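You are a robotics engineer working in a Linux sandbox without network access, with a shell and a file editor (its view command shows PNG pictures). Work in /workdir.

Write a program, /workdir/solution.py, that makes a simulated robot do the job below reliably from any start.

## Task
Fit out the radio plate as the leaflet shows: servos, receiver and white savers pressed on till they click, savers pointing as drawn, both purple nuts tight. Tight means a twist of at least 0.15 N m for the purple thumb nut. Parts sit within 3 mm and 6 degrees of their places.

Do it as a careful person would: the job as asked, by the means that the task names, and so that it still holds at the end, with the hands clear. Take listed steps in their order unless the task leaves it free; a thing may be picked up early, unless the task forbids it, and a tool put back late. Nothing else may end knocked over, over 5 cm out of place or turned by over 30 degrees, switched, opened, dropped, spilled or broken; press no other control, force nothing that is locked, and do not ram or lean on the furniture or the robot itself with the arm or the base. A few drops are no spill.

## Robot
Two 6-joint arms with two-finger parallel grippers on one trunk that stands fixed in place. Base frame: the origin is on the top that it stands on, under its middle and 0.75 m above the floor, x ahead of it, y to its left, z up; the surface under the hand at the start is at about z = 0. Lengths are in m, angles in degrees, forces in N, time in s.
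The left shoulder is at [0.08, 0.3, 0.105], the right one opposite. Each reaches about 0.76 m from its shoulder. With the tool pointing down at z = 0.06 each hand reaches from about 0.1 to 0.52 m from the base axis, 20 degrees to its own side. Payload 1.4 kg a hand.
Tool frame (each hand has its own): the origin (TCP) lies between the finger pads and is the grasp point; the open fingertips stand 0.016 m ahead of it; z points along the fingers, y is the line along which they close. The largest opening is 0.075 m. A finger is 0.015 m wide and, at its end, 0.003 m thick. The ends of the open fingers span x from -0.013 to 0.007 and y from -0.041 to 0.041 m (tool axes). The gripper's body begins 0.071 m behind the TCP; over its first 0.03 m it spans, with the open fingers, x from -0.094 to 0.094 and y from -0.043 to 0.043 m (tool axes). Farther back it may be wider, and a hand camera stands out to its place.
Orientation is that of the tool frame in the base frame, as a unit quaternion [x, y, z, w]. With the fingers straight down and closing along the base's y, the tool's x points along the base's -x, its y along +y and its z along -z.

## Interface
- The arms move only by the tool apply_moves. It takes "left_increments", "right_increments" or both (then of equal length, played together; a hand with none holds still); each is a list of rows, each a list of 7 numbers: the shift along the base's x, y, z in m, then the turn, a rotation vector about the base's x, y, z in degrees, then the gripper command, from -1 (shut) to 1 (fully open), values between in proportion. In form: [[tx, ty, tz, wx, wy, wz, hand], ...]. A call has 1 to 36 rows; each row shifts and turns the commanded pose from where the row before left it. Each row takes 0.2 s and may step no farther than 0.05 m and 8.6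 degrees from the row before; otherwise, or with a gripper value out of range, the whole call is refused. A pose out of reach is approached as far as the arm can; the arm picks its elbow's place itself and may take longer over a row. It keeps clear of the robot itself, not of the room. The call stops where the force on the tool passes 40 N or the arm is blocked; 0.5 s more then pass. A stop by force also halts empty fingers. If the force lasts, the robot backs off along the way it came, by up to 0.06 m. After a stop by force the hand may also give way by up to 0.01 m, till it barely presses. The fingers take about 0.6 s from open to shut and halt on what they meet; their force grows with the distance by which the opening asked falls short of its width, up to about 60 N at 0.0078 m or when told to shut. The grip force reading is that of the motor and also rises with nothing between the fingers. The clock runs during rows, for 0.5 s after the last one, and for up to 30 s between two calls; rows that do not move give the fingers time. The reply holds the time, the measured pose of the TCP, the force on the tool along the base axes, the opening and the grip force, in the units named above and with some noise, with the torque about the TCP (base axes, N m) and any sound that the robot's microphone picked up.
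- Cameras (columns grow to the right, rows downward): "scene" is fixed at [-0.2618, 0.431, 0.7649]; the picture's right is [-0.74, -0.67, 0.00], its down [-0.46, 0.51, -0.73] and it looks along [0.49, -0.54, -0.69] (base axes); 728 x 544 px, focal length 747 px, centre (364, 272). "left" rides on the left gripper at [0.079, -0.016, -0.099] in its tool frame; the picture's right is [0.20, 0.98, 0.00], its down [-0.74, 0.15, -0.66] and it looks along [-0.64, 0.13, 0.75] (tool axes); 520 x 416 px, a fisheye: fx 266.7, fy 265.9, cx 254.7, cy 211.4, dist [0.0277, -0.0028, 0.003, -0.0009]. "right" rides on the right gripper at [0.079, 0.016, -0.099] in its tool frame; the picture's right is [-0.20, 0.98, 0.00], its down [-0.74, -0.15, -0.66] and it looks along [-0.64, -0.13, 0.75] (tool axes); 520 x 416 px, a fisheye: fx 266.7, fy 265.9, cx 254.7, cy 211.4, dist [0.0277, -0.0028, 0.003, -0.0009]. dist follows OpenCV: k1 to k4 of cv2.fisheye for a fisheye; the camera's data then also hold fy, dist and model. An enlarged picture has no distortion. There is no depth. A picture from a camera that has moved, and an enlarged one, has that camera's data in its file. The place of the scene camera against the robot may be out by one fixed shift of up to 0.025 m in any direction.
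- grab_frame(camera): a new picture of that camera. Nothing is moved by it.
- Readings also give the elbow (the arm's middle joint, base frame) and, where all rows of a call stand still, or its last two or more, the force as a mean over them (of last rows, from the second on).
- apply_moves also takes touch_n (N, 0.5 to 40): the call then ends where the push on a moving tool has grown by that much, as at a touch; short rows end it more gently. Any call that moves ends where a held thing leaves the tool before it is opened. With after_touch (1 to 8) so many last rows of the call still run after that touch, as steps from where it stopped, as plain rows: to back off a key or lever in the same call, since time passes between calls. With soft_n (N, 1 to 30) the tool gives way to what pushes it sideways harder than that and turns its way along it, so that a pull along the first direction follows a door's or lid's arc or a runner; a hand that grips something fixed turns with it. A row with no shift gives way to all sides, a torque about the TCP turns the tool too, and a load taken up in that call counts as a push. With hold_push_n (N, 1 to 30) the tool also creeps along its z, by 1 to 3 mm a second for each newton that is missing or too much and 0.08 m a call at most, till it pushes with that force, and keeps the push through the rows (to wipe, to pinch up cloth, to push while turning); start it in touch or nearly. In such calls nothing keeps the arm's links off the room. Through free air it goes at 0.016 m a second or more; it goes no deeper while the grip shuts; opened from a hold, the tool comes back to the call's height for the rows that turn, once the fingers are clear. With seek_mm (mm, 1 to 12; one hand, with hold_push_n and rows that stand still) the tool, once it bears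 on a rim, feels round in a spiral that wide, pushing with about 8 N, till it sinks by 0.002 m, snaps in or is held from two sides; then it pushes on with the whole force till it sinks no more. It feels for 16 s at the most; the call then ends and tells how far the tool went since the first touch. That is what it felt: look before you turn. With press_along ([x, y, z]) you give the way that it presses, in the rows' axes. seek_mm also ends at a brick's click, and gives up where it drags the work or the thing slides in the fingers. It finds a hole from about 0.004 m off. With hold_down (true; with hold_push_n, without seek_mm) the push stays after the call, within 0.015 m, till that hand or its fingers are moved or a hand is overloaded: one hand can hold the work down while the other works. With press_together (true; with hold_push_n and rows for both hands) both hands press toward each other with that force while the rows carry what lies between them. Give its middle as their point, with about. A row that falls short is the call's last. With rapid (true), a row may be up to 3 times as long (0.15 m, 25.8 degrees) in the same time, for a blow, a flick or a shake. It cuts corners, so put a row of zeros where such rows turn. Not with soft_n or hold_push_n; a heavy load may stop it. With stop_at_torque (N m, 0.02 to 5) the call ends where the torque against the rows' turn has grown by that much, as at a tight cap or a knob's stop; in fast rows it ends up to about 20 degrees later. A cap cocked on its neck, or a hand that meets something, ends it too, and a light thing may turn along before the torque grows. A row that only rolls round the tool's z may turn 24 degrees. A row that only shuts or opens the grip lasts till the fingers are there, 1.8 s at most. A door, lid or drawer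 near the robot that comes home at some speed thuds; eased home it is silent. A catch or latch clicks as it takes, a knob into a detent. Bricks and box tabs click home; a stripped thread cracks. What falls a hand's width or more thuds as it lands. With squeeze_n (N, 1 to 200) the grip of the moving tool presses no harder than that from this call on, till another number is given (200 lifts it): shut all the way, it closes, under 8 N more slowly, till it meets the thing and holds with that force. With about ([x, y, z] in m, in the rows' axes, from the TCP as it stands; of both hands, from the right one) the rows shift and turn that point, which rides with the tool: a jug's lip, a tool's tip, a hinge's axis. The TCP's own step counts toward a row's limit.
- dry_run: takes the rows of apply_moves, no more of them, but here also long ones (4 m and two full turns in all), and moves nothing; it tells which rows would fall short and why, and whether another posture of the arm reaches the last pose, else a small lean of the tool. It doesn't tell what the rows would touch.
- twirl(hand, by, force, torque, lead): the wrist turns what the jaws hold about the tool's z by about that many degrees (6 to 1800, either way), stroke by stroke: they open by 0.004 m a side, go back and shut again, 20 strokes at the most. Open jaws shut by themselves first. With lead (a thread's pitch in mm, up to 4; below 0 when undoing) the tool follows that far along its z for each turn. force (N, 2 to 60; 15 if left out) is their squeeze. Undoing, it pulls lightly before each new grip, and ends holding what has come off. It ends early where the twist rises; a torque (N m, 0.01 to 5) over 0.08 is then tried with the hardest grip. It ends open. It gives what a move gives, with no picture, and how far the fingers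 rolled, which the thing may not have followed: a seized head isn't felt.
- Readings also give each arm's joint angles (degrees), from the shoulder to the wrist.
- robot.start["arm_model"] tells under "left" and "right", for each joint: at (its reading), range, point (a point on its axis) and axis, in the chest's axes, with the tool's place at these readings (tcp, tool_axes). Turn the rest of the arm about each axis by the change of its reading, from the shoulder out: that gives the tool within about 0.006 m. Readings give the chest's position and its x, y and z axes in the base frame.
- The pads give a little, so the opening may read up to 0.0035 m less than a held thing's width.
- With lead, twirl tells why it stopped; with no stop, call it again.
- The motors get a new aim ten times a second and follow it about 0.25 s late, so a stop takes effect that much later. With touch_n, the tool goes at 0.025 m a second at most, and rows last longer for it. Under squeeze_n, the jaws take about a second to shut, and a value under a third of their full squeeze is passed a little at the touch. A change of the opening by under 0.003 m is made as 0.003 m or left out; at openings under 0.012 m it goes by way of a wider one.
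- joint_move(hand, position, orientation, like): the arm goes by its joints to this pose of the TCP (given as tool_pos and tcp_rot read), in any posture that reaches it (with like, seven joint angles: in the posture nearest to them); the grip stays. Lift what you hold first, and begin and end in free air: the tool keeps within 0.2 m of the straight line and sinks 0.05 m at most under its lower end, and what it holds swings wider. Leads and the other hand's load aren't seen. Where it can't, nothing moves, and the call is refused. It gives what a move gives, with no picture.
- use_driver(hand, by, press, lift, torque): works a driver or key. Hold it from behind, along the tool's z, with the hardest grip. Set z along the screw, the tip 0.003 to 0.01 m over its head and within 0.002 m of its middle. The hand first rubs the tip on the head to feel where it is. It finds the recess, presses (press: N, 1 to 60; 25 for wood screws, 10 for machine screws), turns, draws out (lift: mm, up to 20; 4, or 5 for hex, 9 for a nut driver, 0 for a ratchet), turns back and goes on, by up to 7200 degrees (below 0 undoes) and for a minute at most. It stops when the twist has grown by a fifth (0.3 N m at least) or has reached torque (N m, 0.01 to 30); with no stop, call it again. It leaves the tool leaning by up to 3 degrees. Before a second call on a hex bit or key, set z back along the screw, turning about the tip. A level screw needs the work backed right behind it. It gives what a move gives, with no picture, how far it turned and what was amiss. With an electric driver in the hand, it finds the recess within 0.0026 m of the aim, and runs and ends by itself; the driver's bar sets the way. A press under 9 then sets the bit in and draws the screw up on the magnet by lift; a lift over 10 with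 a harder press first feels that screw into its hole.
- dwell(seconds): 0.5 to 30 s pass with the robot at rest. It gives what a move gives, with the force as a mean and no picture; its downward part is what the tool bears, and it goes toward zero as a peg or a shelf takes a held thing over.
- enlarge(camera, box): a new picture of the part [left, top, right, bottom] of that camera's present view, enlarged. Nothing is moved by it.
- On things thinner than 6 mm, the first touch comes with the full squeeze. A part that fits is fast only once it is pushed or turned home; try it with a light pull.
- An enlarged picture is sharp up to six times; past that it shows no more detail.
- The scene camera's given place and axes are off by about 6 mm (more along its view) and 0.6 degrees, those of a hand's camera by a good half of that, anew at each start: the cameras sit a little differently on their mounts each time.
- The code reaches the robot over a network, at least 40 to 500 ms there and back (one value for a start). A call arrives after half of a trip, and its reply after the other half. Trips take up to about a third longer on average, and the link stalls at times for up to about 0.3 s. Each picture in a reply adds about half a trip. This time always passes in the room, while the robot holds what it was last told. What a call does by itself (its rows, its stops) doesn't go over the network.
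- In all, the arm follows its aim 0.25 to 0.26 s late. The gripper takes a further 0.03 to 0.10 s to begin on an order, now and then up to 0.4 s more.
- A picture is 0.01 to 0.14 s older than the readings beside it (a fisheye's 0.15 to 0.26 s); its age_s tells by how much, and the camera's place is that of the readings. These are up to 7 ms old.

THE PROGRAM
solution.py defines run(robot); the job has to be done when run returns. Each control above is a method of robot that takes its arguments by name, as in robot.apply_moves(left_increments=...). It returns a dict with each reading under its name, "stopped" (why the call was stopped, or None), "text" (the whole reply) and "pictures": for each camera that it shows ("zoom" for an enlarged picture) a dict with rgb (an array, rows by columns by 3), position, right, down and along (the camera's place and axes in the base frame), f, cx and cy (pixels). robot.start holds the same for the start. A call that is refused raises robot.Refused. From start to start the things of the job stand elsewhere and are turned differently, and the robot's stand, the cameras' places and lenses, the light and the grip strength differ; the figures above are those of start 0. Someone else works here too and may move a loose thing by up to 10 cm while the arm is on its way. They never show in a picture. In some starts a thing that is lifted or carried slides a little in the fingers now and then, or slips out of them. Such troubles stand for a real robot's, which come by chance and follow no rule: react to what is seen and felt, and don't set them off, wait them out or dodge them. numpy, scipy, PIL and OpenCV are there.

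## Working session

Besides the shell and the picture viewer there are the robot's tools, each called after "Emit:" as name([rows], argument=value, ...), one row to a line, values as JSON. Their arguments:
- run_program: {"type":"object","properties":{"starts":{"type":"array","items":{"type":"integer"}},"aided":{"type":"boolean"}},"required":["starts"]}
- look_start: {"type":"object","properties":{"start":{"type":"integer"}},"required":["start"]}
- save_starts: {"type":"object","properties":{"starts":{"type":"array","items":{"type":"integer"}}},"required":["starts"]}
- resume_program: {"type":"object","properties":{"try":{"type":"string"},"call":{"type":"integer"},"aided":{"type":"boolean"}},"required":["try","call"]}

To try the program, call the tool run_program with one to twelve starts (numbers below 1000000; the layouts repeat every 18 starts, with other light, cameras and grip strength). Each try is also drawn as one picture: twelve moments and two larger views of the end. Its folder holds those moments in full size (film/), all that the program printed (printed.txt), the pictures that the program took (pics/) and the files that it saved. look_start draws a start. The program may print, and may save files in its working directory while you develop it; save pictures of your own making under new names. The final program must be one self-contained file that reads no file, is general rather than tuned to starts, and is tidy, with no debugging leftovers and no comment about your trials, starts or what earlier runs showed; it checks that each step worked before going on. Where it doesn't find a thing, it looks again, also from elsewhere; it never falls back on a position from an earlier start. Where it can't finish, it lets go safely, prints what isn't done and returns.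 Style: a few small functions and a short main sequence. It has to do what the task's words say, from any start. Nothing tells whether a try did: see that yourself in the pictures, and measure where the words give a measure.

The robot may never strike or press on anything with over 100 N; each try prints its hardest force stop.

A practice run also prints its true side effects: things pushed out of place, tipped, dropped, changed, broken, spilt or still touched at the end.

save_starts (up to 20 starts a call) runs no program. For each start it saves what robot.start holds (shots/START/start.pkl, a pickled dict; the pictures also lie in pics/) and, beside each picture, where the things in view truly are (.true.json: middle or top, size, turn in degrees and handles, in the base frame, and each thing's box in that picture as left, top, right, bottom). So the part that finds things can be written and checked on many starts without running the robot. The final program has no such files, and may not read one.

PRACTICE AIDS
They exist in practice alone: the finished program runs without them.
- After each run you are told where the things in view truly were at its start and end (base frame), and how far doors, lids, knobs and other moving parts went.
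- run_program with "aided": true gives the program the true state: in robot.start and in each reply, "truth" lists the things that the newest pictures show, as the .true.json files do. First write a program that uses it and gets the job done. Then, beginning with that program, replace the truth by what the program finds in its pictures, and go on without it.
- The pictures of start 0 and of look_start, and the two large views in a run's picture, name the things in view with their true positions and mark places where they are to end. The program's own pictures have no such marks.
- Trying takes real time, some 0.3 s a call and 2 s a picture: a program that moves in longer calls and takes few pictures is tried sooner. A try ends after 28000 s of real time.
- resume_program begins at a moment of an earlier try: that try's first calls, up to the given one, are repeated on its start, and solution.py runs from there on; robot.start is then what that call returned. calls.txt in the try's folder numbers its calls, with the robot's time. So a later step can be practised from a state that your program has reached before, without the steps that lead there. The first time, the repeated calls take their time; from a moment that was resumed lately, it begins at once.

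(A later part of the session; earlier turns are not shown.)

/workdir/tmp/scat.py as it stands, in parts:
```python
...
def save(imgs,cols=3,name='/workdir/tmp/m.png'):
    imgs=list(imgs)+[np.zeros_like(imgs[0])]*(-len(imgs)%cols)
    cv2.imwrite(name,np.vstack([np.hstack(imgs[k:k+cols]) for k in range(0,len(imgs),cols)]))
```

```bash
cd /workdir; sed -n 1020,1591p final.py | head -c 29500
```

```text
LOOKOUTS = ((0.38, 0.08), (0.38, 0.3), (0.14, 0.1), (0.3, -0.04), (0.25, 0.45))  # ahead, and out to the arm's side


class Bench:
    """The arms, the plate and the parts. The joints' offsets and the plate's pose are estimated together."""

    def __init__(self, robot, parts):
        self.parts, self.scene, self.arms = parts, Camera(robot, "scene"), [Arm(robot, "right"), Arm(robot, "left")]
        self.state, self.doubt = np.zeros(21), block_diag(*(arm.first_doubt() for arm in self.arms), np.eye(3))
        self.bare, self.plate_in_doubt = np.zeros(GRID_SIZE, bool), False
        self.random = np.random.default_rng(0)

    @property
    def plate(self):
        return flat(*self.state[18:])

    def things(self, without=None):
        return [(PLATE, self.plate)] + [(part.shape, part.pose if part.place is None else self.plate @ part.place)
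                                        for part in self.parts if part is not without and part.pose is not None]

    def obstacles(self, without=None):
        """The arms keep to the strip of table that they and the parts stand on."""
        sideways = [arm.foot[1] + 0.03 * arm.outward for arm in self.arms]
        sideways += [part.middle[1] for part in self.parts if part.pose is not None]
        strip = (GRID[..., 1] > min(sideways) - 0.04) & (GRID[..., 1] < max(sideways) + 0.04)
        robot = [(TRUNK, np.eye(4)), *((PEDESTAL, pose(arm.foot)) for arm in self.arms)]
        return Obstacles(robot + self.things(without), self.bare & strip)

    @property
    def fitted_plate(self):
        """The plate's model, with the edges hidden that the parts on it hide."""
        shape = copy(PLATE)
        shape.planes = PLATE.planes + [planes @ inv(part.place) for part in self.parts if part.place is not None
                                       for planes in part.shape.planes]
        return shape

    def move(self, arm, goal):
        """Takes the arm to these joint angles through free air."""
        points, part = hand_points(arm.opening), None
        if arm.carry:
            part = arm.carry.part
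            points = np.vstack([hand_points(round(arm.width, 3)), put(arm.carry.held, part.shape.hull)])
        if not arm.follow(route(arm, goal, self.obstacles(part), points)) or np.abs(arm.joints - goal).max() > 3 * DEG:
            raise Setback("a move was cut short")

    def park(self, arm):
        if not arm.parked:
            self.move(arm, PARKED)
            arm.parked = True

    def travel(self, arm, T, height=0.0):
        """Takes the tool to a pose, or to a height above it, after the other arm has made way."""
        self.park(self.arms[1 - self.arms.index(arm)])
        goal = arm.reaches(T, margin=DEG)
        if goal is None:
            raise Setback("out of reach")
        arm.parked = False
        self.move(arm, lifted(arm, goal, height))

    def face(self, arm, target, distance, roll=None):
        """Takes the arm to a safe posture in which the hand points at a target from about this far."""
        obstacles, choices = self.obstacles(), []
        for q in self.random.uniform(*VIEWING_RANGE, (600, 6)):
            q[0], q[5] = q[0] * arm.outward, q[5] + (arm.joints[5] if roll is None else roll)
            ahead, aside, up = (target - linkage(arm.foot, q)[1][3]) @ turn(q[0] * Z)
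            q[3] = np.arctan2(-ahead, -up) + np.pi - q[1] - q[2]
            q[4] = np.pi / 2 - np.arctan2(aside, np.hypot(ahead, up) - WRIST)
            q = np.clip(q - arm.offsets, *(JOINT_RANGE + [7 * DEG, -7 * DEG]).T) + arm.offsets
            T = tool_at(arm.foot, q)
            seen_at = put(inv(T), target) - [-0.03, 0, distance]
            if T[2, 3] > 0.15 and norm(seen_at) < 0.3:
                depth, risk = obstacles.risk(arm, q, hand_points(FULL_OPENING))
                wish = norm(seen_at / [0.02, 0.02, 0.04]) + np.arccos(-T[2, 2]) / (20 * DEG)
                choices.append((wish + 5 * risk + 1e3 * (depth > -0.03), q))
        if not choices:
            raise Setback("no place to look from")
        self.travel(arm, tool_at(arm.foot, min(choices, key=lambda choice: choice[0])[1]))

    def find_plate(self):
        """Finds the plate with the scene camera; gives its pose as that camera has it."""
        view, shape, prior = self.scene.picture(), self.fitted_plate, trust(15, (1, 1, 8))
        match = max((recognise(shape, [flat(x, y, yaw * DEG) for yaw in range(0, 360, 10)], view, 0.085, prior, finalists=3)
                     for x, y in product((0.12, 0.27, 0.42), np.arange(-0.4, 0.4, 0.15))),
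                    key=lambda match: match.score * min(match.support, 250))
        guesses = [match.pose @ flat(x * MM, 0, yaw) for x in (0, -22, 22, -44, 44) for yaw in (0, np.pi)]
        match = recognise(shape, guesses, self.scene.zoom(put(match.pose, PLATE.hull), 0.05), 0.012, prior, finalists=6)
        view = self.scene.zoom(put(match.pose, PLATE.hull), 0.015)
        match = recognise(shape, [match.pose], view, 0.005, prior)
        if match.score < 0.45:
            raise Setback("the plate is not to be seen")
        self.state[18:] = *match.pose[:2, 3], np.arctan2(*match.pose[1::-1, 0])
        self.doubt[18:], self.doubt[:, 18:] = 0, 0
        self.doubt[18:, 18:] = np.diag([0.015, 0.015, 0.7 * DEG]) ** 2
        return match.pose

    def learn(self, arm, plate_seen):
        """Kalman update from the plate as the arm has just seen it."""
        joints, foot = np.split(9 * self.arms.index(arm) + np.arange(9), [6])
        reading, tool_on_plate = arm.joints - arm.offsets, inv(plate_seen) @ arm.tool

        def error(x):
            return gap(tool_at(arm.given_foot + x[foot], reading + x[joints]), flat(*x[18:]) @ tool_on_plate)

        x, noise = self.state, np.linalg.inv(trust(0.7, 0.25))
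        for k in range(4):
            J = np.array([(error(x + 1e-6 * e) - error(x)) / 1e-6 for e in np.eye(21)]).T
            if k == 0 and arm.calibrated:
                shifted = error(x) @ np.linalg.solve(J @ self.doubt @ J.T + noise, error(x)) > 60
                self.doubt[18:, 18:] += np.diag([1, 1, 10]) ** 2 * (0.02 if shifted else 0.0003) ** 2
            gain = self.doubt @ J.T @ np.linalg.inv(J @ self.doubt @ J.T + noise)
            x = self.state - gain @ (error(x) + J @ (self.state - x))
        self.state, self.doubt = x, self.doubt - gain @ J @ self.doubt
        arm.offsets, arm.foot = x[joints], arm.given_foot + x[foot]
        return arm.tool @ inv(tool_on_plate)

    def see_plate(self, arm, reach=0.008, screens=(), near=None):
        """The plate's pose as this arm's camera has it; `near` is the place on it that matters."""
        deck = np.c_[rectangle(0, 0, 96, 44), np.full(4, DECK)] * MM
        if near is not None:
            deck[:, 0] = deck[:, 0].clip(*np.clip(near[0, 3], -0.04, 0.04) + [-0.056, 0.056])
        view = arm.zoom(put(self.plate, deck), reach)
        guesses, prior = [self.plate], trust(4, 1)
        if reach > 0.015:
            shifts = product(*[(0, -0.5 * reach, 0.5 * reach)[:3 if reach > 0.03 else 1]] * 2, (0, -0.012, 0.012))
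            guesses = [pose(shift) @ self.plate @ flat(0, 0, yaw * DEG) for shift in shifts for yaw in (0, -4, 4, -8, 8)]
            reach, prior = max(0.5 * reach, 0.02), trust(15, 4)
        shape, screens = self.fitted_plate, [*arm.screens, *screens]
        match = recognise(shape, guesses, view, reach, prior, screens, finalists=8)
        if match.score < 0.64:
            starts = [pose(3 * MM * way) @ self.plate for way in (0 * X, X, -X, Y, -Y, -Z)]
            match = best_of([match, *(Match([(shape, view)], T, prior, None, screens) for T in starts)])
        self.plate_in_doubt = match.score < 0.55 or match.support < 60
        if match.score < (0.5 if len(guesses) > 1 else 0.45) or match.support < 60:
            raise Setback("the plate is not where it was")
        return self.learn(arm, match.pose)

    def calibrate(self, arm):
        """Looks at the plate from several sides to learn the arm's offsets; those that would shift the map are then fixed."""
        if arm.calibrated:
            return
        arm.find_mount()
        reaches = [0.08, 0.04, 0.02, 0.02, 0.02, 0.02]
        for roll, distance in [(0, 0.2), (-45, 0.16), (-90, 0.12), (10, 0.12), (50, 0.2), (90, 0.12)] * 2:
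            with suppress(Setback):
                if reaches:
                    self.face(arm, put(self.plate, DECK * MM * Z), distance, roll * DEG)
                    self.see_plate(arm, reaches[0])
                    reaches.pop(0)
        if reaches:
            raise Setback("the plate is not to be seen")
        for k in 9 * self.arms.index(arm) + np.array([0, 6, 7]):
            self.doubt = self.doubt - np.outer(self.doubt[k], self.doubt[k]) / self.doubt[k, k]
        arm.calibrated = True

    def map_table(self, view):
        """Adds the table that shows in a picture to the map of what is bare; gives its pixels."""
        known = self.bare if self.bare.any() else IN_FRONT
        wood = wood_in(view, GRID[known])
        seen = view.sample(wood, GRID, False) & view.overlooks(GRID)
        seen = cv2.morphologyEx(seen.astype(np.uint8), cv2.MORPH_OPEN, disc(6 * MM))
        labels = cv2.connectedComponents(seen)[1]
        self.bare |= np.isin(labels, labels[known & (seen > 0)])
        self.bare |= cv2.dilate(height_map(self.things()), disc(8 * MM)) > 0
        return wood

    def survey(self, camera):
        """Looks for the parts that are missing, and for those whose places show empty."""
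        view = camera.picture()
        wood = self.map_table(view)
        for part in self.parts:
            if part.place is None and not any(arm.carry and arm.carry.part is part for arm in self.arms):
                spots = patches(view, wood, part.colour, part.shape)
                if part.pose is None:
                    self.identify(camera, part, spots)
                elif view.sample(wood, part.middle, False) and all(norm(spot - part.middle) > 0.025 for spot in spots):
                    self.identify(camera, part, [part.middle, *spots])

    def identify(self, camera, part, spots):
        """Takes a closer look at the spots where nothing is known to be, for the one that has the part's shape."""
        taken, best, reach = height_map(self.things(part)) > 0, 0.56, max(0.012, part.radius / 2)
        known = [put(T, shape.middle) for shape, T in self.things(part)]
        for spot in [spot for spot in spots if not taken[cells(spot[None])]][:4]:
            view = camera.zoom([spot], part.radius + reach + 0.004)
            match = recognise(part.shape, part.lyings(spot), view, reach, FROM_AFAR, camera.screens, finalists=8)
            middle = put(match.pose, part.shape.middle)
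            if match.merit > best and all(norm(middle - other) > 0.018 for other in known):
                part.pose, best = part.levelled(match.pose), match.merit
            if best > 0.65:
                return

    def search(self, parts):
        """Looks about, with one camera after the other, till these parts are found."""
        self.survey(self.scene)
        for arm, lookout in product(self.arms, LOOKOUTS):
            if all(part.pose is not None for part in parts):
                return
            self.look_out(arm, *lookout)
            self.survey(self.scene)

    def look_out(self, arm, ahead, out):
        self.calibrate(arm)
        self.face(arm, np.array([ahead, out * arm.outward, 0]), 0.22)
        self.survey(arm)

    def look_about(self, arm):
        for lookout in LOOKOUTS[:3]:
            self.look_out(arm, *lookout)

    def get_ready(self):
        """Finds the plate, ties the right arm and the scene camera to it, and finds the parts."""
        arm, scene_on_plate = self.arms[0], inv(self.find_plate()) @ self.scene.mount
        self.scene.mount = self.plate @ scene_on_plate
        self.map_table(self.scene.picture())
        self.calibrate(arm)
        self.park(arm)
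        self.scene.mount = self.plate @ scene_on_plate
        self.bare[:] = False
        self.survey(self.scene)
        self.look_about(arm)
        self.search(self.parts)

    def take_stock(self):
        """Gets the arms out of the way and looks where things are now."""
        for arm in self.arms:
            self.park(arm)
        for afresh in (False, True):
            if self.plate_in_doubt and self.arms[0].calibrated:
                with suppress(Setback):
                    if afresh:
                        self.park(self.arms[0])
                        self.find_plate()
                    self.face(self.arms[0], put(self.plate, DECK * MM * Z), 0.16)
                    self.see_plate(self.arms[0], 0.025)

    def see_loose(self, arm, part, reach=0.02):
        """Measures a part on the table from close by."""
        view, before = arm.zoom(put(part.pose, part.shape.hull), reach), part.pose
        guesses = [turned(before, yaw * DEG * Z, part.middle) for yaw in (0, -8, 8)]
        match = recognise(part.shape, guesses, view, reach, ON_TABLE, arm.screens)
        other = recognise(part.shape, part.lyings(part.middle), view, reach, ON_TABLE, arm.screens, finalists=8)
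        match = other if other.score > match.score + 0.03 else match
        part.pose = part.rolled_as_printed(part.levelled(match.pose), view) if match.merit > 0.45 else None
        if part.pose is None or norm(gap(before, part.pose)[3:]) > 20 * DEG:
            raise Setback("it does not lie as it did")

    def see_held(self, arm, part, held):
        """The part's pose in the tool's frame."""
        view = arm.zoom(put(arm.tool @ held, part.shape.hull), 6 * MM)
        view.pose = arm.mount
        screens = [(fingers_shape(arm.width), np.eye(4)), (PLATE, inv(arm.tool) @ self.plate)]
        match = recognise(part.shape, [held], view, 3 * MM, IN_HAND, screens, held)
        if match.score < 0.6:
            guesses = [turned(raised(held, z * MM), pitch * DEG * Y, 10 * MM * Z) for z in (-5, 0, 5) for pitch in range(-30, 31, 6)]
            match = best_of([match, recognise(part.shape, guesses, view, 8 * MM, IN_HAND, screens, held)])
        if match.score < 0.4:
            raise Setback("it is not in the fingers as it should be")
        return match.pose

    def see_placed(self, arm, part, place):
        """Checks a part that has been let go at its place; how far it is from the camera is the least sure."""
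        plate = self.see_plate(arm, screens=[(part.shape, self.plate @ place)], near=place)
        view = arm.zoom(put(plate @ place, part.shape.hull), 8 * MM)
        guesses = [raised(plate @ place, z * MM) for z in (0, 5, 10)]
        match = recognise(part.shape, guesses, view, 4 * MM, trust(4, 4), [*arm.screens, (PLATE, plate)])
        part.pose = self.plate @ inv(plate) @ match.pose
        off, ray = gap(plate @ place, match.pose), unit(match.pose[:3, 3] - view.eye)
        if norm(off[:3] - 0.6 * (off[:3] @ ray) * ray) > 3 * MM or norm(off[3:]) > 5 * DEG:
            raise Setback("it does not lie in its place")


# ---------------------------------------------------------------- picking and placing

OVER_THE_STUDS = 0.1
AIMS = np.vstack([np.zeros((4, 2)), circle(0, 0, 0.8, 4), circle(0, 0, 1.5, 6)]) * MM


class Carry:
    """A part that an arm has picked up. `seen` is its pose in the tool's frame as the camera has it."""

    def __init__(self, bench, part, arm, grasp, lean, twist):
        self.bench, self.part, self.arm, self.grasp = bench, part, arm, grasp
        self.depth_error, self.clicks_before = 0.0, arm.clicks
        arm.opening = grasp.opening
        bench.travel(arm, raised(askew(arm, part.pose @ grasp.pose, lean, twist), 0.03))
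        bench.see_loose(arm, part)
        T = askew(arm, part.pose @ grasp.pose, lean, twist)
        arm.land(raised(T, 0.014), 1.2 * MM)
        arm.glide(T, 3 * MM)
        arm.grip(0)
        if abs(arm.width - grasp.width + MM) > 3 * MM:
            raise Setback("the grasp missed")
        arm.carry, self.seen = self, inv(askew(arm, part.pose @ grasp.pose, lean, 0)) @ part.pose
        arm.glide(raised(arm.tool, 0.03))
        self.look()

    @property
    def held(self):
        return pose(self.depth_error * unit(self.seen[:3, 3] - self.arm.mount[:3, 3])) @ self.seen

    @property
    def clicked(self):
        return self.arm.clicks > self.clicks_before

    def look(self):
        self.seen = self.bench.see_held(self.arm, self.part, self.seen)

    def let_go(self, room):
        self.arm.carry = None
        self.arm.grip(self.arm.width + room)
        self.arm.glide(raised(self.arm.tool, 0.033))

    def set_down(self, T):
        arm = self.arm
        self.bench.travel(arm, raised(T, 0.03) @ inv(self.held))
        with suppress(Setback):
            self.look()
            arm.land(raised(T, 0.005) @ inv(self.held), 3 * MM)
        arm.glide(raised(T, -0.002) @ inv(self.held), 2 * MM)
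        arm.relax()
        self.part.pose = T
        self.let_go(0.016)

    def offset(self, place):
        """Looks how the part stands against a place on the plate."""
        self.look()
        self.plate = self.bench.see_plate(self.arm, screens=[(self.part.shape, self.arm.tool @ self.seen)], near=place)
        return gap(place, inv(self.plate) @ self.arm.tool @ self.held)

    def approach(self, place):
        """Brings the part high over its place, and from there straight down."""
        T = self.bench.plate @ place @ inv(self.held)
        self.bench.travel(self.arm, raised(T, self.part.entry + 0.012), T[2, 3] - place[2, 3] + OVER_THE_STUDS)
        self.offset(place)
        self.part.pose = self.bench.plate @ place
        self.arm.glide(raised(self.plate @ place, self.part.entry + 0.012) @ inv(self.held))

    def line_up(self, place, aim):
        """Holds the part just over the mouth of its place; gives its height."""
        for attempt in range(4):
            self.arm.land(self.plate @ pose((*aim, self.part.entry + 0.003)) @ place @ inv(self.held), 0.6 * MM)
            off = self.offset(place)
            if norm(off[:2] - aim) < (0.8 + 0.15 * attempt) * MM and norm(off[3:]) < 2 * DEG:
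                break
        return off[2]

    def enter(self, place):
        """Feeds the part into the mouth of its place, and gives its height there.

        If it catches, it stands on the rim, which tells how far the camera is out; it is lifted for another try."""
        arm, entry = self.arm, self.part.entry
        for aim in AIMS:
            height = self.line_up(place, aim)
            arm.glide(raised(arm.tool, entry - height - 0.006), 1.5 * MM)
            *aside, height = self.offset(place)[:3]
            if norm(aside) < 4 * MM and height < entry - min(0.003, entry / 3):
                return height
            if norm(aside) < 4 * MM and abs(height - entry) > MM:
                self.depth_error = np.clip(self.depth_error + 1.2 * (height - entry), -3 * MM, 4 * MM)
            arm.glide(raised(arm.tool, max(0, entry - height) + 0.004), 2 * MM)
        raise Setback("it does not go in")

    def seat(self, place):
        """Takes the part down to its seat."""
        for _ in range(2):
            height = self.enter(place)
            self.arm.glide(raised(self.arm.tool, -height - 0.002), 3 * MM)
            self.arm.press(12 if self.part.clicks else 4)
            if self.clicked or norm(self.offset(place)[:3]) < 5 * MM:
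                return
            self.arm.glide(raised(self.arm.tool, self.part.entry + 0.004), 3 * MM)
        raise Setback("it does not go home")

    def take_higher(self):
        """Lets the seated part settle and grips it higher up, in case the fingertips bear on the plate."""
        higher = raised(self.arm.tool, 3.5 * MM)
        self.arm.grip(self.arm.width + 8 * MM)
        self.arm.glide(higher, 1.5 * MM)
        self.arm.grip(0)
        self.arm.glide(raised(self.arm.tool, -2 * MM), 1.5 * MM)

    def click(self):
        """Pushes harder and harder till the part clicks."""
        for push, force in enumerate((18, 24, 18, 24, 30)):
            if push == 2 and not self.clicked:
                self.take_higher()
            if not self.clicked:
                self.arm.press(force)


def fetch(bench, part, place):
    """Gets the part into a hand that can put it in its place. A grasp counts as poor till it has served."""
    for _ in range(6):
        bench.search([part])
        if part.pose is None:
            raise Setback("it is not to be found")
        arm, grasp, slant, stop = plan(bench.arms, part, bench.plate @ place, bench.obstacles(part))
        if not arm.calibrated:
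            bench.look_about(arm)
            continue
        doubt = 5 + grasp.drawback
        part.discourage(grasp, doubt)
        carry = Carry(bench, part, arm, grasp, *slant)
        if stop is None:
            return carry
        carry.set_down(stop)
        part.discourage(grasp, -doubt)
    raise Setback("no good hold on it")


def fit(bench, part, place):
    """Puts a part in its place, presses it home, and checks that it stays there."""
    carry = fetch(bench, part, place)
    arm, obstacles = carry.arm, bench.obstacles(part)
    place = min(part.twins(place), key=lambda twin: stance_cost(
        arm, bench.plate @ twin @ inv(carry.held), carry.grasp, obstacles, part.entry + 0.012))
    carry.approach(place)
    carry.seat(place)
    if part.clicks:
        carry.click()
    carry.let_go(0.008)
    if not part.clicks:
        bench.see_placed(arm, part, place)
    elif not carry.clicked:
        raise Setback("it has not clicked")
    part.place = place


# ---------------------------------------------------------------- the nuts

TWIST_LOOSE, TWIST_TIGHT, NOTCH = 0.18, 0.38, 3 * DEG


def stroke_for(bench, arm, nut, place, held, lift=0.0):
    """The longest run of places, a notch apart, through which the arm can turn a nut clockwise."""
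    obstacles, longest, run, roll = bench.obstacles(nut), [], [], -np.inf
    for angle in np.arange(0, 600 * DEG, NOTCH):
        T = bench.plate @ raised(place, 1.5 * MM) @ flat(0, 0, -angle) @ inv(held)
        roll, last_roll = joints_for(arm.foot, T)[5], roll
        free = abs(roll) < 100 * DEG and stance_cost(arm, T, nut.grasps[0], obstacles, 0 if run else lift) < 7
        run = (run if roll > last_roll else []) + [place @ flat(0, 0, -angle)] if free else []
        longest = max(longest, run, key=len)
    return longest


def wind(arm, poses):
    """Turns the tool through the poses: briskly, but notch by notch while it feels a twist.

    Gives the angle turned, and whether the nut came tight."""
    path, k, easy, stiff, hard = [joints_for(arm.foot, T) for T in poses], 1, 0, 0, 0
    while k < len(path) and hard < 2 and stiff < 12:
        if easy < 3:
            arm.follow([path[k]])
            twist = arm.reply[arm.name + "_moment"][2]
            easy, stiff = (easy + 1, 0) if twist < TWIST_LOOSE else (0, stiff + 1)
            k, hard = k + 1, hard + 1 if twist > TWIST_TIGHT else 0
        else:
            arm.follow(path[k:k + 4] + path[k + 4:-1:2] + path[-1:], stop_at_torque=0.25)
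            k, easy = max(k + 1, np.abs(np.array(path)[:, 5] - arm.joints[5]).argmin() + 2), 0
    arm.relax()
    return k * NOTCH, hard == 2


def start_nut(bench, nut, place):
    """Sets a nut on its stud and gives it a first turn."""
    carry = fetch(bench, nut, place)
    stroke = stroke_for(bench, carry.arm, nut, place, carry.held, 0.022)
    if not stroke:
        raise Setback("no room to turn it")
    carry.approach(stroke[0])
    height = carry.enter(stroke[0])
    nut.place = place
    nut.turned, _ = wind(carry.arm, [raised(carry.plate @ T, height - 0.002) @ inv(carry.held) for T in stroke])
    carry.let_go(0.016)


def turn_nut(bench, nut):
    """One stroke on a nut that is on its stud; tells whether it came tight."""
    choices = [(arm, grasp, stroke_for(bench, arm, nut, nut.place, inv(grasp.pose)))
               for arm in bench.arms for grasp in nut.grasps[:3]]
    arm, grasp, stroke = max(choices, key=lambda c: len(c[2]) * (3 - 2 * c[0].parked) / (1 + abs(c[1].tilt) / 30))
    if not stroke:
        raise Setback("no room to turn it")
    bench.calibrate(arm)
    arm.opening = grasp.opening
    start = bench.plate @ stroke[0] @ grasp.pose
    bench.travel(arm, start, start[2, 3] + 0.024)
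    plate = bench.see_plate(arm, near=nut.place)
    poses = [raised(plate @ place @ grasp.pose, max(0.5, 2 - 0.2 * k) * MM) for k, place in enumerate(stroke)]
    arm.land(poses[0], 1 * MM, 3)
    arm.grip(0)
    if abs(arm.width - grasp.width + MM) > 3 * MM:
        raise Setback("the grasp missed")
    angle, tight = wind(arm, poses)
    nut.turned += angle
    arm.grip(grasp.opening)
    arm.glide(raised(arm.tool, 0.022))
    return tight


def tighten(bench, nuts):
    """Runs the nuts down by turns, since the bar would tip on the battery, and tries each once more at the end."""
    for _ in range(2):
        loose = list(nuts)
        while loose:
            nut = min(loose, key=lambda nut: nut.turned)
            if nut.turned > 10 * 2 * np.pi:
                raise Setback("a nut does not come tight")
            if turn_nut(bench, nut):
                loose.remove(nut)


# ---------------------------------------------------------------- the job

TRIES = 12


def recover(bench):
    """Backs off, looks about and puts down what is still held."""
    for arm in bench.arms:
        if not arm.carry or arm.carry.part.place is not None or arm.width < 4 * MM:
            arm.carry = None
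            arm.grip(max(arm.opening, arm.width + 0.012))
        if not arm.parked:
            arm.relax()
            arm.joint_play = JOINT_PLAY.copy()
            arm.glide(raised(arm.tool, 0.03))
    bench.take_stock()
    for carry in [arm.carry for arm in bench.arms if arm.carry]:
        obstacles = bench.obstacles(carry.part)
        places = [T for spot in free_spots(obstacles, carry.part) for T in carry.part.lyings(spot, carry.part.rests)]
        carry.set_down(min(places, key=lambda T: stance_cost(carry.arm, T @ inv(carry.held), carry.grasp, obstacles, 0.03)))


def attempt(bench, step, *arguments):
    """Runs a step, and again after each setback."""
    for number in range(TRIES):
        try:
            if number:
                recover(bench)
            return step(bench, *arguments)
        except Setback as setback:
            if number == TRIES - 1:
                raise


def run(robot):
    parts = [servo("blue"), servo("red"), receiver(), battery(), bar(), nut(), nut(), saver(), saver()]
    steering, throttle, radio, pack, clamp, *nuts, first_saver, second_saver = parts
    steps = [("finding the plate and the parts", Bench.get_ready),
             ("the steering servo", fit, steering, in_plate(-74, 0, 16)),
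             ("the speed servo", fit, throttle, in_plate(-30, 0, 16)),
             ("the receiver", fit, radio, in_plate(14, 0, 43.5)),
             ("the battery", fit, pack, in_plate(66, 0, 43.5)),
             ("the battery bar", fit, clamp, in_plate(66, 0, 72.5)),
             ("the first nut", start_nut, nuts[0], in_plate(66, 35, 80.5)),
             ("the second nut", start_nut, nuts[1], in_plate(66, -35, 80.5)),
             ("tightening the nuts", tighten, nuts),
             ("the steering saver", fit, first_saver, in_plate(-74, -10, 56)),
             ("the speed saver", fit, second_saver, in_plate(-30, -10, 56))]
    bench = Bench(robot, parts)
    try:
        while steps:
            attempt(bench, *steps[0][1:])
            steps.pop(0)
        print("The radio plate is fitted out.")
    except (Setback, robot.Refused) as trouble:
        print(f"Not done ({trouble}): {', '.join(name for name, *_ in steps)}.")
        with suppress(Setback, robot.Refused):
            recover(bench)
    for arm in bench.arms:
        with suppress(Setback, robot.Refused):
            bench.park(arm)
```

```bash
cd /workdir; cat dev.py; awk 'length>120' final.py | wc -l
```

```text
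"""Development hooks: logging and overlays."""
import sys,time,os,pickle,traceback; sys.path.insert(0,'/workdir')
import sol
from sol import *
from harness import Log
from PIL import Image
np.set_printoptions(precision=1,suppress=True,linewidth=250)
U=np.r_[[MM]*3,[DEG]*3]
class S: n=0; robot=None; bench=None; step=0; truth={}
def say(*a):
    with open('log.txt','a') as f: print('[%d]'%S.robot.n,*a,file=f)
sol.say=say; sol.U=U
def overlay(tag,view,items,screens=()):
    img=view.rgb.copy()
    for shape,T in items:
        for u in visible_edges(shape,T,view,screens)[1]: cv2.circle(img,tuple(np.round(u*16).astype(int)),10,(0,255,0),-1,cv2.LINE_AA,4)
    cv2.putText(img,'%d %s'%(S.robot.n,tag),(3,16),0,.55,(255,0,255),2)
    os.makedirs('ov',exist_ok=True); Image.fromarray(img).save('ov/%04d_%s.jpg'%(S.robot.n,tag.split()[0]),quality=85)
best={}
_M=Match.__init__
def M(self,sightings,start,prior,expected=None,screens=(),**k):
    _M(self,sightings,start,prior,expected,screens,**k)
    if 'm' not in best or self.score>best['m'].score: best.update(m=self,s=sightings,screens=screens,n=S.robot.n)
Match.__init__=M
def watch(cls,name,show):
    f=getattr(cls,name)
    def g(*a,**k):
        best.clear(); out=None; t=time.time(); ok=False
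        try:
            out=f(*a,**k); ok=True; return out
        finally:
            if 'm' in best:
                m=best['m']; shape,view=best['s'][0]; overlay('%s %.2f'%(name,m.score),view,[(shape,m.pose)],best['screens'])
                if name.startswith('see'):
                    pic={k:v for k,v in S.pic.items() if k!='rgb'}
                    with open('fits.pkl','ab') as f_: pickle.dump(dict(n=S.robot.n,what=name,shape=getattr(shape,'tag','plate'),pic=pic,cam=view.pose,pose=m.pose,score=m.score,plate=a[0].plate,tool=a[1].tool,width=a[1].width),f_)
                say(name,'score %.2f/%d'%(m.score,m.support),show(out,*a) if ok else 'FAILED','%.1fs'%(time.time()-t))
    setattr(cls,name,g)
watch(Arm,'find_mount',lambda o,arm:arm.mount[:3,3]/MM)
watch(Bench,'find_plate',lambda o,b:b.state[18:]/[MM,MM,DEG])
watch(Bench,'identify',lambda o,b,c,part,s:part.name)
watch(Bench,'see_plate',lambda o,b,arm,*a:(gap(b.plate,o)/U,b.state[18:]/[MM,MM,DEG],arm.offsets/DEG,(arm.foot-arm.given_foot)/MM))
watch(Bench,'see_loose',lambda o,b,arm,part,*a:part.middle/MM)
watch(Bench,'see_held',lambda o,b,arm,part,held:gap(held,o)/U)
watch(Bench,'see_placed',lambda o,*a:'')
_call=Arm.call
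PLAIN=('stops so far','left_','right_','chest','t:','right joints','left joints')
def call(self,control,**k):
    if S.robot.n>S.limit: say('CALL LIMIT'); raise Stop()
    r=_call(self,control,**k); extra=[l for l in r['text'].split('\n') if not l.startswith(PLAIN)]
    if extra: say('  >>',control,' | '.join(extra))
    return r
Arm.call=call
def wrap(robot):
    S.robot=Log(robot); return S.robot
def tell(robot,*keys):
    r=robot.grab_frame(camera='scene')
    say('truth',[(t['name'][:9],t['centre'],t['yaw'],t['tilt']) for t in r.get('truth',[]) if t['name'].startswith(keys)])
_View=View.__init__
def V(self,picture,cam):
    _View(self,picture,cam); S.pic=picture
View.__init__=V
_Part=Part.__init__
def P_(self,name,shape,*a,**k):
    _Part(self,name,shape,*a,**k); shape.tag=name.split()[1]
Part.__init__=P_
_off=Carry.offset
def off(self,place):
    o=_off(self,place); say('OFF',self.part.name[:8],o/U,'F',self.arm.reply[self.arm.name+'_contact_force'],'de %.1f'%(self.depth_error/MM)); return o
Carry.offset=off
_press=Arm.press
def press(self,f):
    T=self.tool; _press(self,f); say('press',f,gap(T,self.tool)/U,self.reply[self.name+'_contact_force'])
Arm.press=press
def mapimg(b,name):
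    o=b.obstacles(); img=np.zeros((*GRID_SIZE,3),np.uint8); img[b.bare]=(200,170,110); img[~b.bare]=np.clip(o.unseen[~b.bare,None]*[900,0,0]+60,0,255); img[o.known>0]=(0,0,255)
    Image.fromarray(img[::-1,::-1][60:430,130:800]).save(name)
def checkpoint(tag,b):
    hold=[b.scene,*b.arms]; r=b.scene.robot
    for a in hold: a.robot=None
    pickle.dump(b,open('ck_%s.pkl'%tag,'wb')); say('CHECKPOINT',tag)
    for a in hold: a.robot=r
def restore(robot,run,tag):
    """The bench as saved, with freshly built parts."""
    b=pickle.load(open('/workdir/runs/%s/ck_%s.pkl'%(run,tag),'rb'))
    for a in [b.scene,*b.arms]: a.robot=robot
    return b
_attempt=sol.attempt
def attempt(bench,step,*a):
    if S.step==0 and getattr(S,'resume',None):
        old=restore(S.robot,S.resume[0],S.resume[1])
        for p,q in zip(bench.parts,old.parts): p.pose,p.place,p.turned=q.pose,q.place,getattr(q,'turned',0)
        old.parts=bench.parts; bench.__dict__.update(old.__dict__)
    S.step+=1; S.bench=bench
    if getattr(S,'resume',None) and S.step<=S.resume[1]: return
    if S.step>S.last: raise Stop()
    if S.step in S.skip: return
    say('STEP',S.step,'t',max(x.reply['t'] for x in bench.arms)); _attempt(bench,step,*a); checkpoint(S.step,bench)
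    if S.step==1:
        mapimg(bench,'map.png'); T=S.robot.start.get('truth',[])
        for p in bench.parts:
            if p.pose is None: say('FOUND',p.name,None); continue
            c=[t for t in T if t['name'].startswith(p.colour)]
            if c:
                t=min(c,key=lambda t:norm(p.middle-t['centre'])); say('FOUND',p.name,(p.middle-t['centre'])/MM,'yaw %d'%((np.arctan2(*p.pose[1::-1,1])/DEG-90-t['yaw']+180)%360-180))
sol.attempt=attempt
class Stop(Exception): pass
def go(robot,last=99,resume=None,skip=(),limit=1100):
    S.last,S.resume,S.skip,S.limit=last,resume,skip,limit
    try: sol.run(wrap(robot))
    except Stop: pass
    except Exception: say(traceback.format_exc()); print(traceback.format_exc()[-600:])
12
```

View /workdir/start0/pics/000_scene.png

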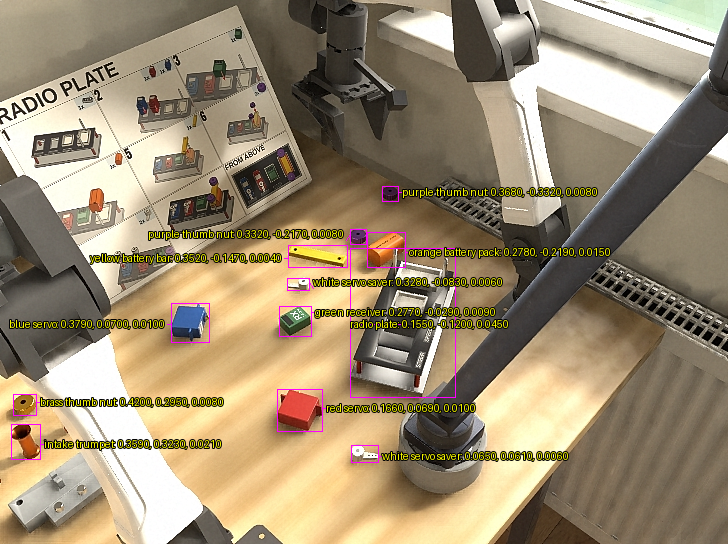

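```bash
cd /workdir; ls shots; ls shots/0 shots/0/pics; cat shots/0/pics/*scene*.true.json | head -c 3000; ls pics | head -50
```

```text
0
1
10
11
12
13
14
15
16
17
2
3
4
5
6
7
8
9
shots/0:
pics
start.pkl

shots/0/pics:
000_left.json
000_left.png
000_left.true.json
000_right.json
000_right.png
000_right.true.json
000_scene.json
000_scene.png
000_scene.true.json
{"time_s": 0.0, "things": [{"name": "radio plate", "centre": [0.155, -0.12, 0.045], "size": [0.2, 0.096, 0.09], "yaw": -65.0, "tilt": 0, "foot_top_z": [0.0, 0.09], "box": [350, 248, 455, 397]}, {"name": "orange battery pack", "centre": [0.278, -0.219, 0.015], "size": [0.029, 0.052, 0.029], "yaw": -4.0, "tilt": 0, "foot_top_z": [0.0, 0.029], "box": [367, 232, 405, 267]}, {"name": "yellow battery bar", "centre": [0.352, -0.147, 0.004], "size": [0.018, 0.088, 0.008], "yaw": -64.0, "tilt": 0, "foot_top_z": [0.0, 0.008], "box": [288, 245, 347, 267]}, {"name": "blue servo", "centre": [0.379, 0.07, 0.01], "size": [0.02, 0.054, 0.044], "yaw": -31.0, "tilt": 90, "foot_top_z": [0.0, 0.02], "box": [171, 303, 209, 342]}, {"name": "white servo saver", "centre": [0.065, 0.061, 0.006], "size": [0.015, 0.031, 0.012], "yaw": -52.0, "tilt": 0, "foot_top_z": [0.0, 0.012], "box": [351, 445, 378, 462]}, {"name": "red servo", "centre": [0.166, 0.069, 0.01], "size": [0.02, 0.054, 0.044], "yaw": 44.0, "tilt": 90, "foot_top_z": [0.0, 0.02], "box": [277, 389, 322, 431]}, {"name": "white servo saver", "centre": [0.328, -0.083, 0.006], "size": [0.015, 0.031, 0.012], "yaw": 131.0, "tilt": 0, "foot_top_z": [0.0, 0.012], "box": [287, 278, 309, 290]}, {"name": "green receiver", "centre": [0.277, -0.029, 0.009], "size": [0.026, 0.036, 0.017], "yaw": -9.0, "tilt": 0, "foot_top_z": [0.0, 0.017], "box": [279, 306, 311, 336]}, {"name": "purple thumb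 nut", "centre": [0.332, -0.217, 0.008], "size": [0.024, 0.024, 0.015], "yaw": -94.0, "tilt": 0, "foot_top_z": [0.0, 0.015], "box": [350, 229, 366, 244]}, {"name": "purple thumb nut", "centre": [0.368, -0.332, 0.008], "size": [0.024, 0.024, 0.015], "yaw": 101.0, "tilt": 0, "foot_top_z": [0.0, 0.015], "box": [382, 186, 398, 201]}, {"name": "intake trumpet", "centre": [0.355, 0.271, 0.021], "size": [0.022, 0.021, 0.042], "yaw": -90.0, "tilt": 0, "foot_top_z": [0.0, 0.042]}, {"name": "intake trumpet", "centre": [0.359, 0.323, 0.021], "size": [0.022, 0.021, 0.042], "yaw": -90.0, "tilt": 0, "foot_top_z": [0.0, 0.042], "box": [11, 424, 40, 459]}, {"name": "brass thumb nut", "centre": [0.42, 0.295, 0.008], "size": [0.024, 0.024, 0.015], "yaw": -90.0, "tilt": 0, "foot_top_z": [0.0, 0.015], "box": [13, 394, 36, 415]}, {"name": "intake trumpet", "centre": [0.359, 0.219, 0.021], "size": [0.022, 0.021, 0.042], "yaw": -90.0, "tilt": 0, "foot_top_z": [0.0, 0.042]}, {"name": "brass thumb nut", "centre": [0.42, 0.36, 0.008], "size": [0.024, 0.024, 0.015], "yaw": -90.0, "tilt": 0, "foot_top_z": [0.0, 0.015]}, {"name": "intake trumpet", "centre": [0.355, 0.375, 0.021], "size": [0.022, 0.021, 0.042], "yaw": -90.0, "tilt": 0, "foot_top_z": [0.0, 0.042]}]}
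```

```bash
cd /workdir; cat > tmp/leaf.py <<'E'
from PIL import Image
ims=[Image.open('/workdir/shots/%d/pics/000_scene.png'%k).crop((0,0,400,330)) for k in range(18)]
W=Image.new('RGB',(400*5,330*4))
for k,im in enumerate(ims): W.paste(im,(400*(k%5),330*(k//5)))
W.save('/workdir/tmp/leaf.png')
E
./py tmp/leaf.py
```

```text
(no output)
```

View /workdir/tmp/leaf.png

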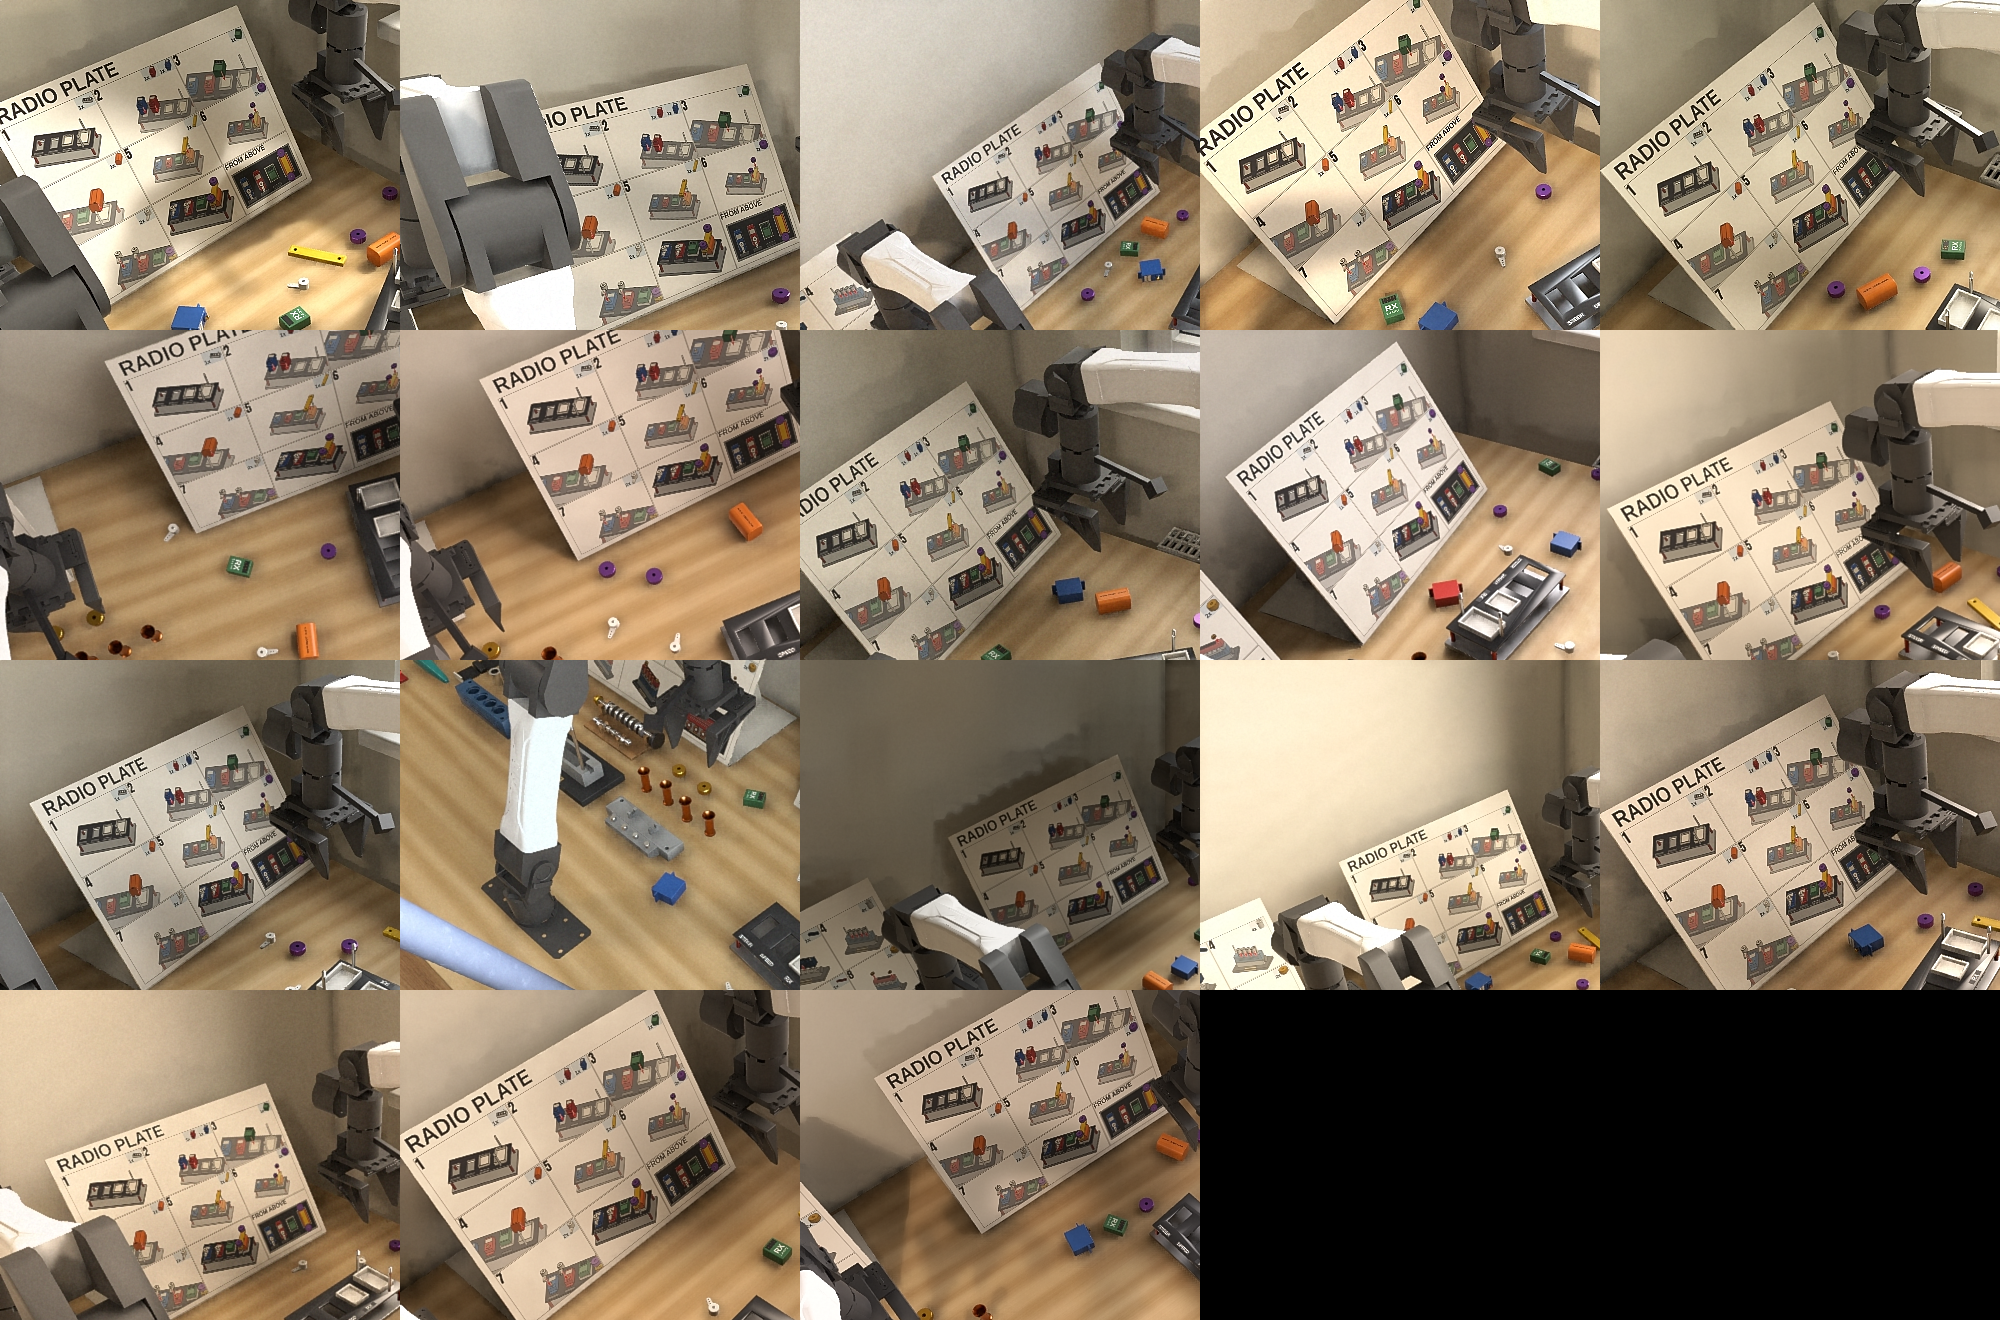

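```bash
cd /workdir; cat > tmp/leaf.py <<'E'
from PIL import Image
c={0:(268,180),1:(362,230),3:(268,150),8:(252,160),10:(280,205),13:(333,238),15:(290,235),16:(280,180),17:(332,112),6:(370,150),7:(228,212),14:(268,212)}
W=Image.new('RGB',(450*4,450*3))
for i,(k,(x,y)) in enumerate(c.items()):
    W.paste(Image.open('/workdir/shots/%d/pics/000_scene.png'%k).crop((x-45,y-45,x+45,y+45)).resize((450,450),Image.LANCZOS),(450*(i%4),450*(i//4)))
W.save('/workdir/tmp/leaf.png')
E
./py tmp/leaf.py; cat tmp/f.sh; grep -n "SETBACK\|left the" runs/038_*/log.txt | cut -c1-220
```

```text
f () 
{ 
    awk -v a=$2 -v b=$3 '{n=substr($1,2,length($1)-2)+0; if(n>=a&&n<=b)print}' runs/$1/log.txt | sed -E 's/, array\(\[[^]]*\]\), array\(\[[^]]*\]\), array\(\[[^]]*\]\)\)//; s/\(array//' | cut -c1-${4:-150}
}
runs/038_start73/log.txt:94:[146]   >> apply_moves stopped in row 8 (right hand): the held thing left the tool; the commanded pose is now the measured one
runs/038_start73/log.txt:96:[148] SETBACK it is not in the fingers as it should be
runs/038_start73/log.txt:127:[210] SETBACK it has not clicked
runs/038_start73/log.txt:218:[348] SETBACK the grasp missed
runs/038_start80/log.txt:142:[157] SETBACK it does not lie as it did
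runs/038_start80/log.txt:332:[431]   >> apply_moves stopped in row 4 (right hand): the held thing left the tool; the commanded pose is now the measured one
runs/038_start82/log.txt:90:[123] SETBACK it does not lie as it did
runs/038_start82/log.txt:102:[157]   >> apply_moves stopped in row 6 (right hand): the held thing left the tool; the commanded pose is now the measured one
runs/038_start82/log.txt:103:[158] SETBACK a move was cut short
runs/038_start82/log.txt:162:[271]   >> apply_moves stopped in row 6 (right hand): the held thing left the tool; the commanded pose is now the measured one
runs/038_start82/log.txt:163:[272] SETBACK a move was cut short
runs/038_start85/log.txt:226:[311] SETBACK it does not lie as it did
runs/038_start87/log.txt:130:[149] SETBACK it does not lie as it did
runs/038_start87/log.txt:174:[220]   >> apply_moves stopped in row 5 (right hand): the held thing left the tool; the commanded pose is now the measured one
runs/038_start87/log.txt:175:[221] SETBACK a move was cut short
runs/038_start87/log.txt:182:[231] SETBACK it does not lie as it did
runs/038_start87/log.txt:340:[449] SETBACK it is not in the fingers as it should be
runs/038_start87/log.txt:517:[806] SETBACK it does not lie as it did
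runs/038_start87/log.txt:524:[819] SETBACK the grasp missed
runs/038_start87/log.txt:529:[834] SETBACK it is not in the fingers as it should be
runs/038_start93/log.txt:205:[329] SETBACK something is in the way
runs/038_start93/log.txt:277:[445] SETBACK the grasp missed
runs/038_start94/log.txt:42:[43] SETBACK it does not lie as it did
runs/038_start96/log.txt:47:[59] SETBACK it does not lie as it did
runs/038_start97/log.txt:241:[347]   >> apply_moves stopped in row 4 (right hand): the held thing left the tool; the commanded pose is now the measured one
runs/038_start99/log.txt:126:[173] SETBACK it is not in the fingers as it should be
```

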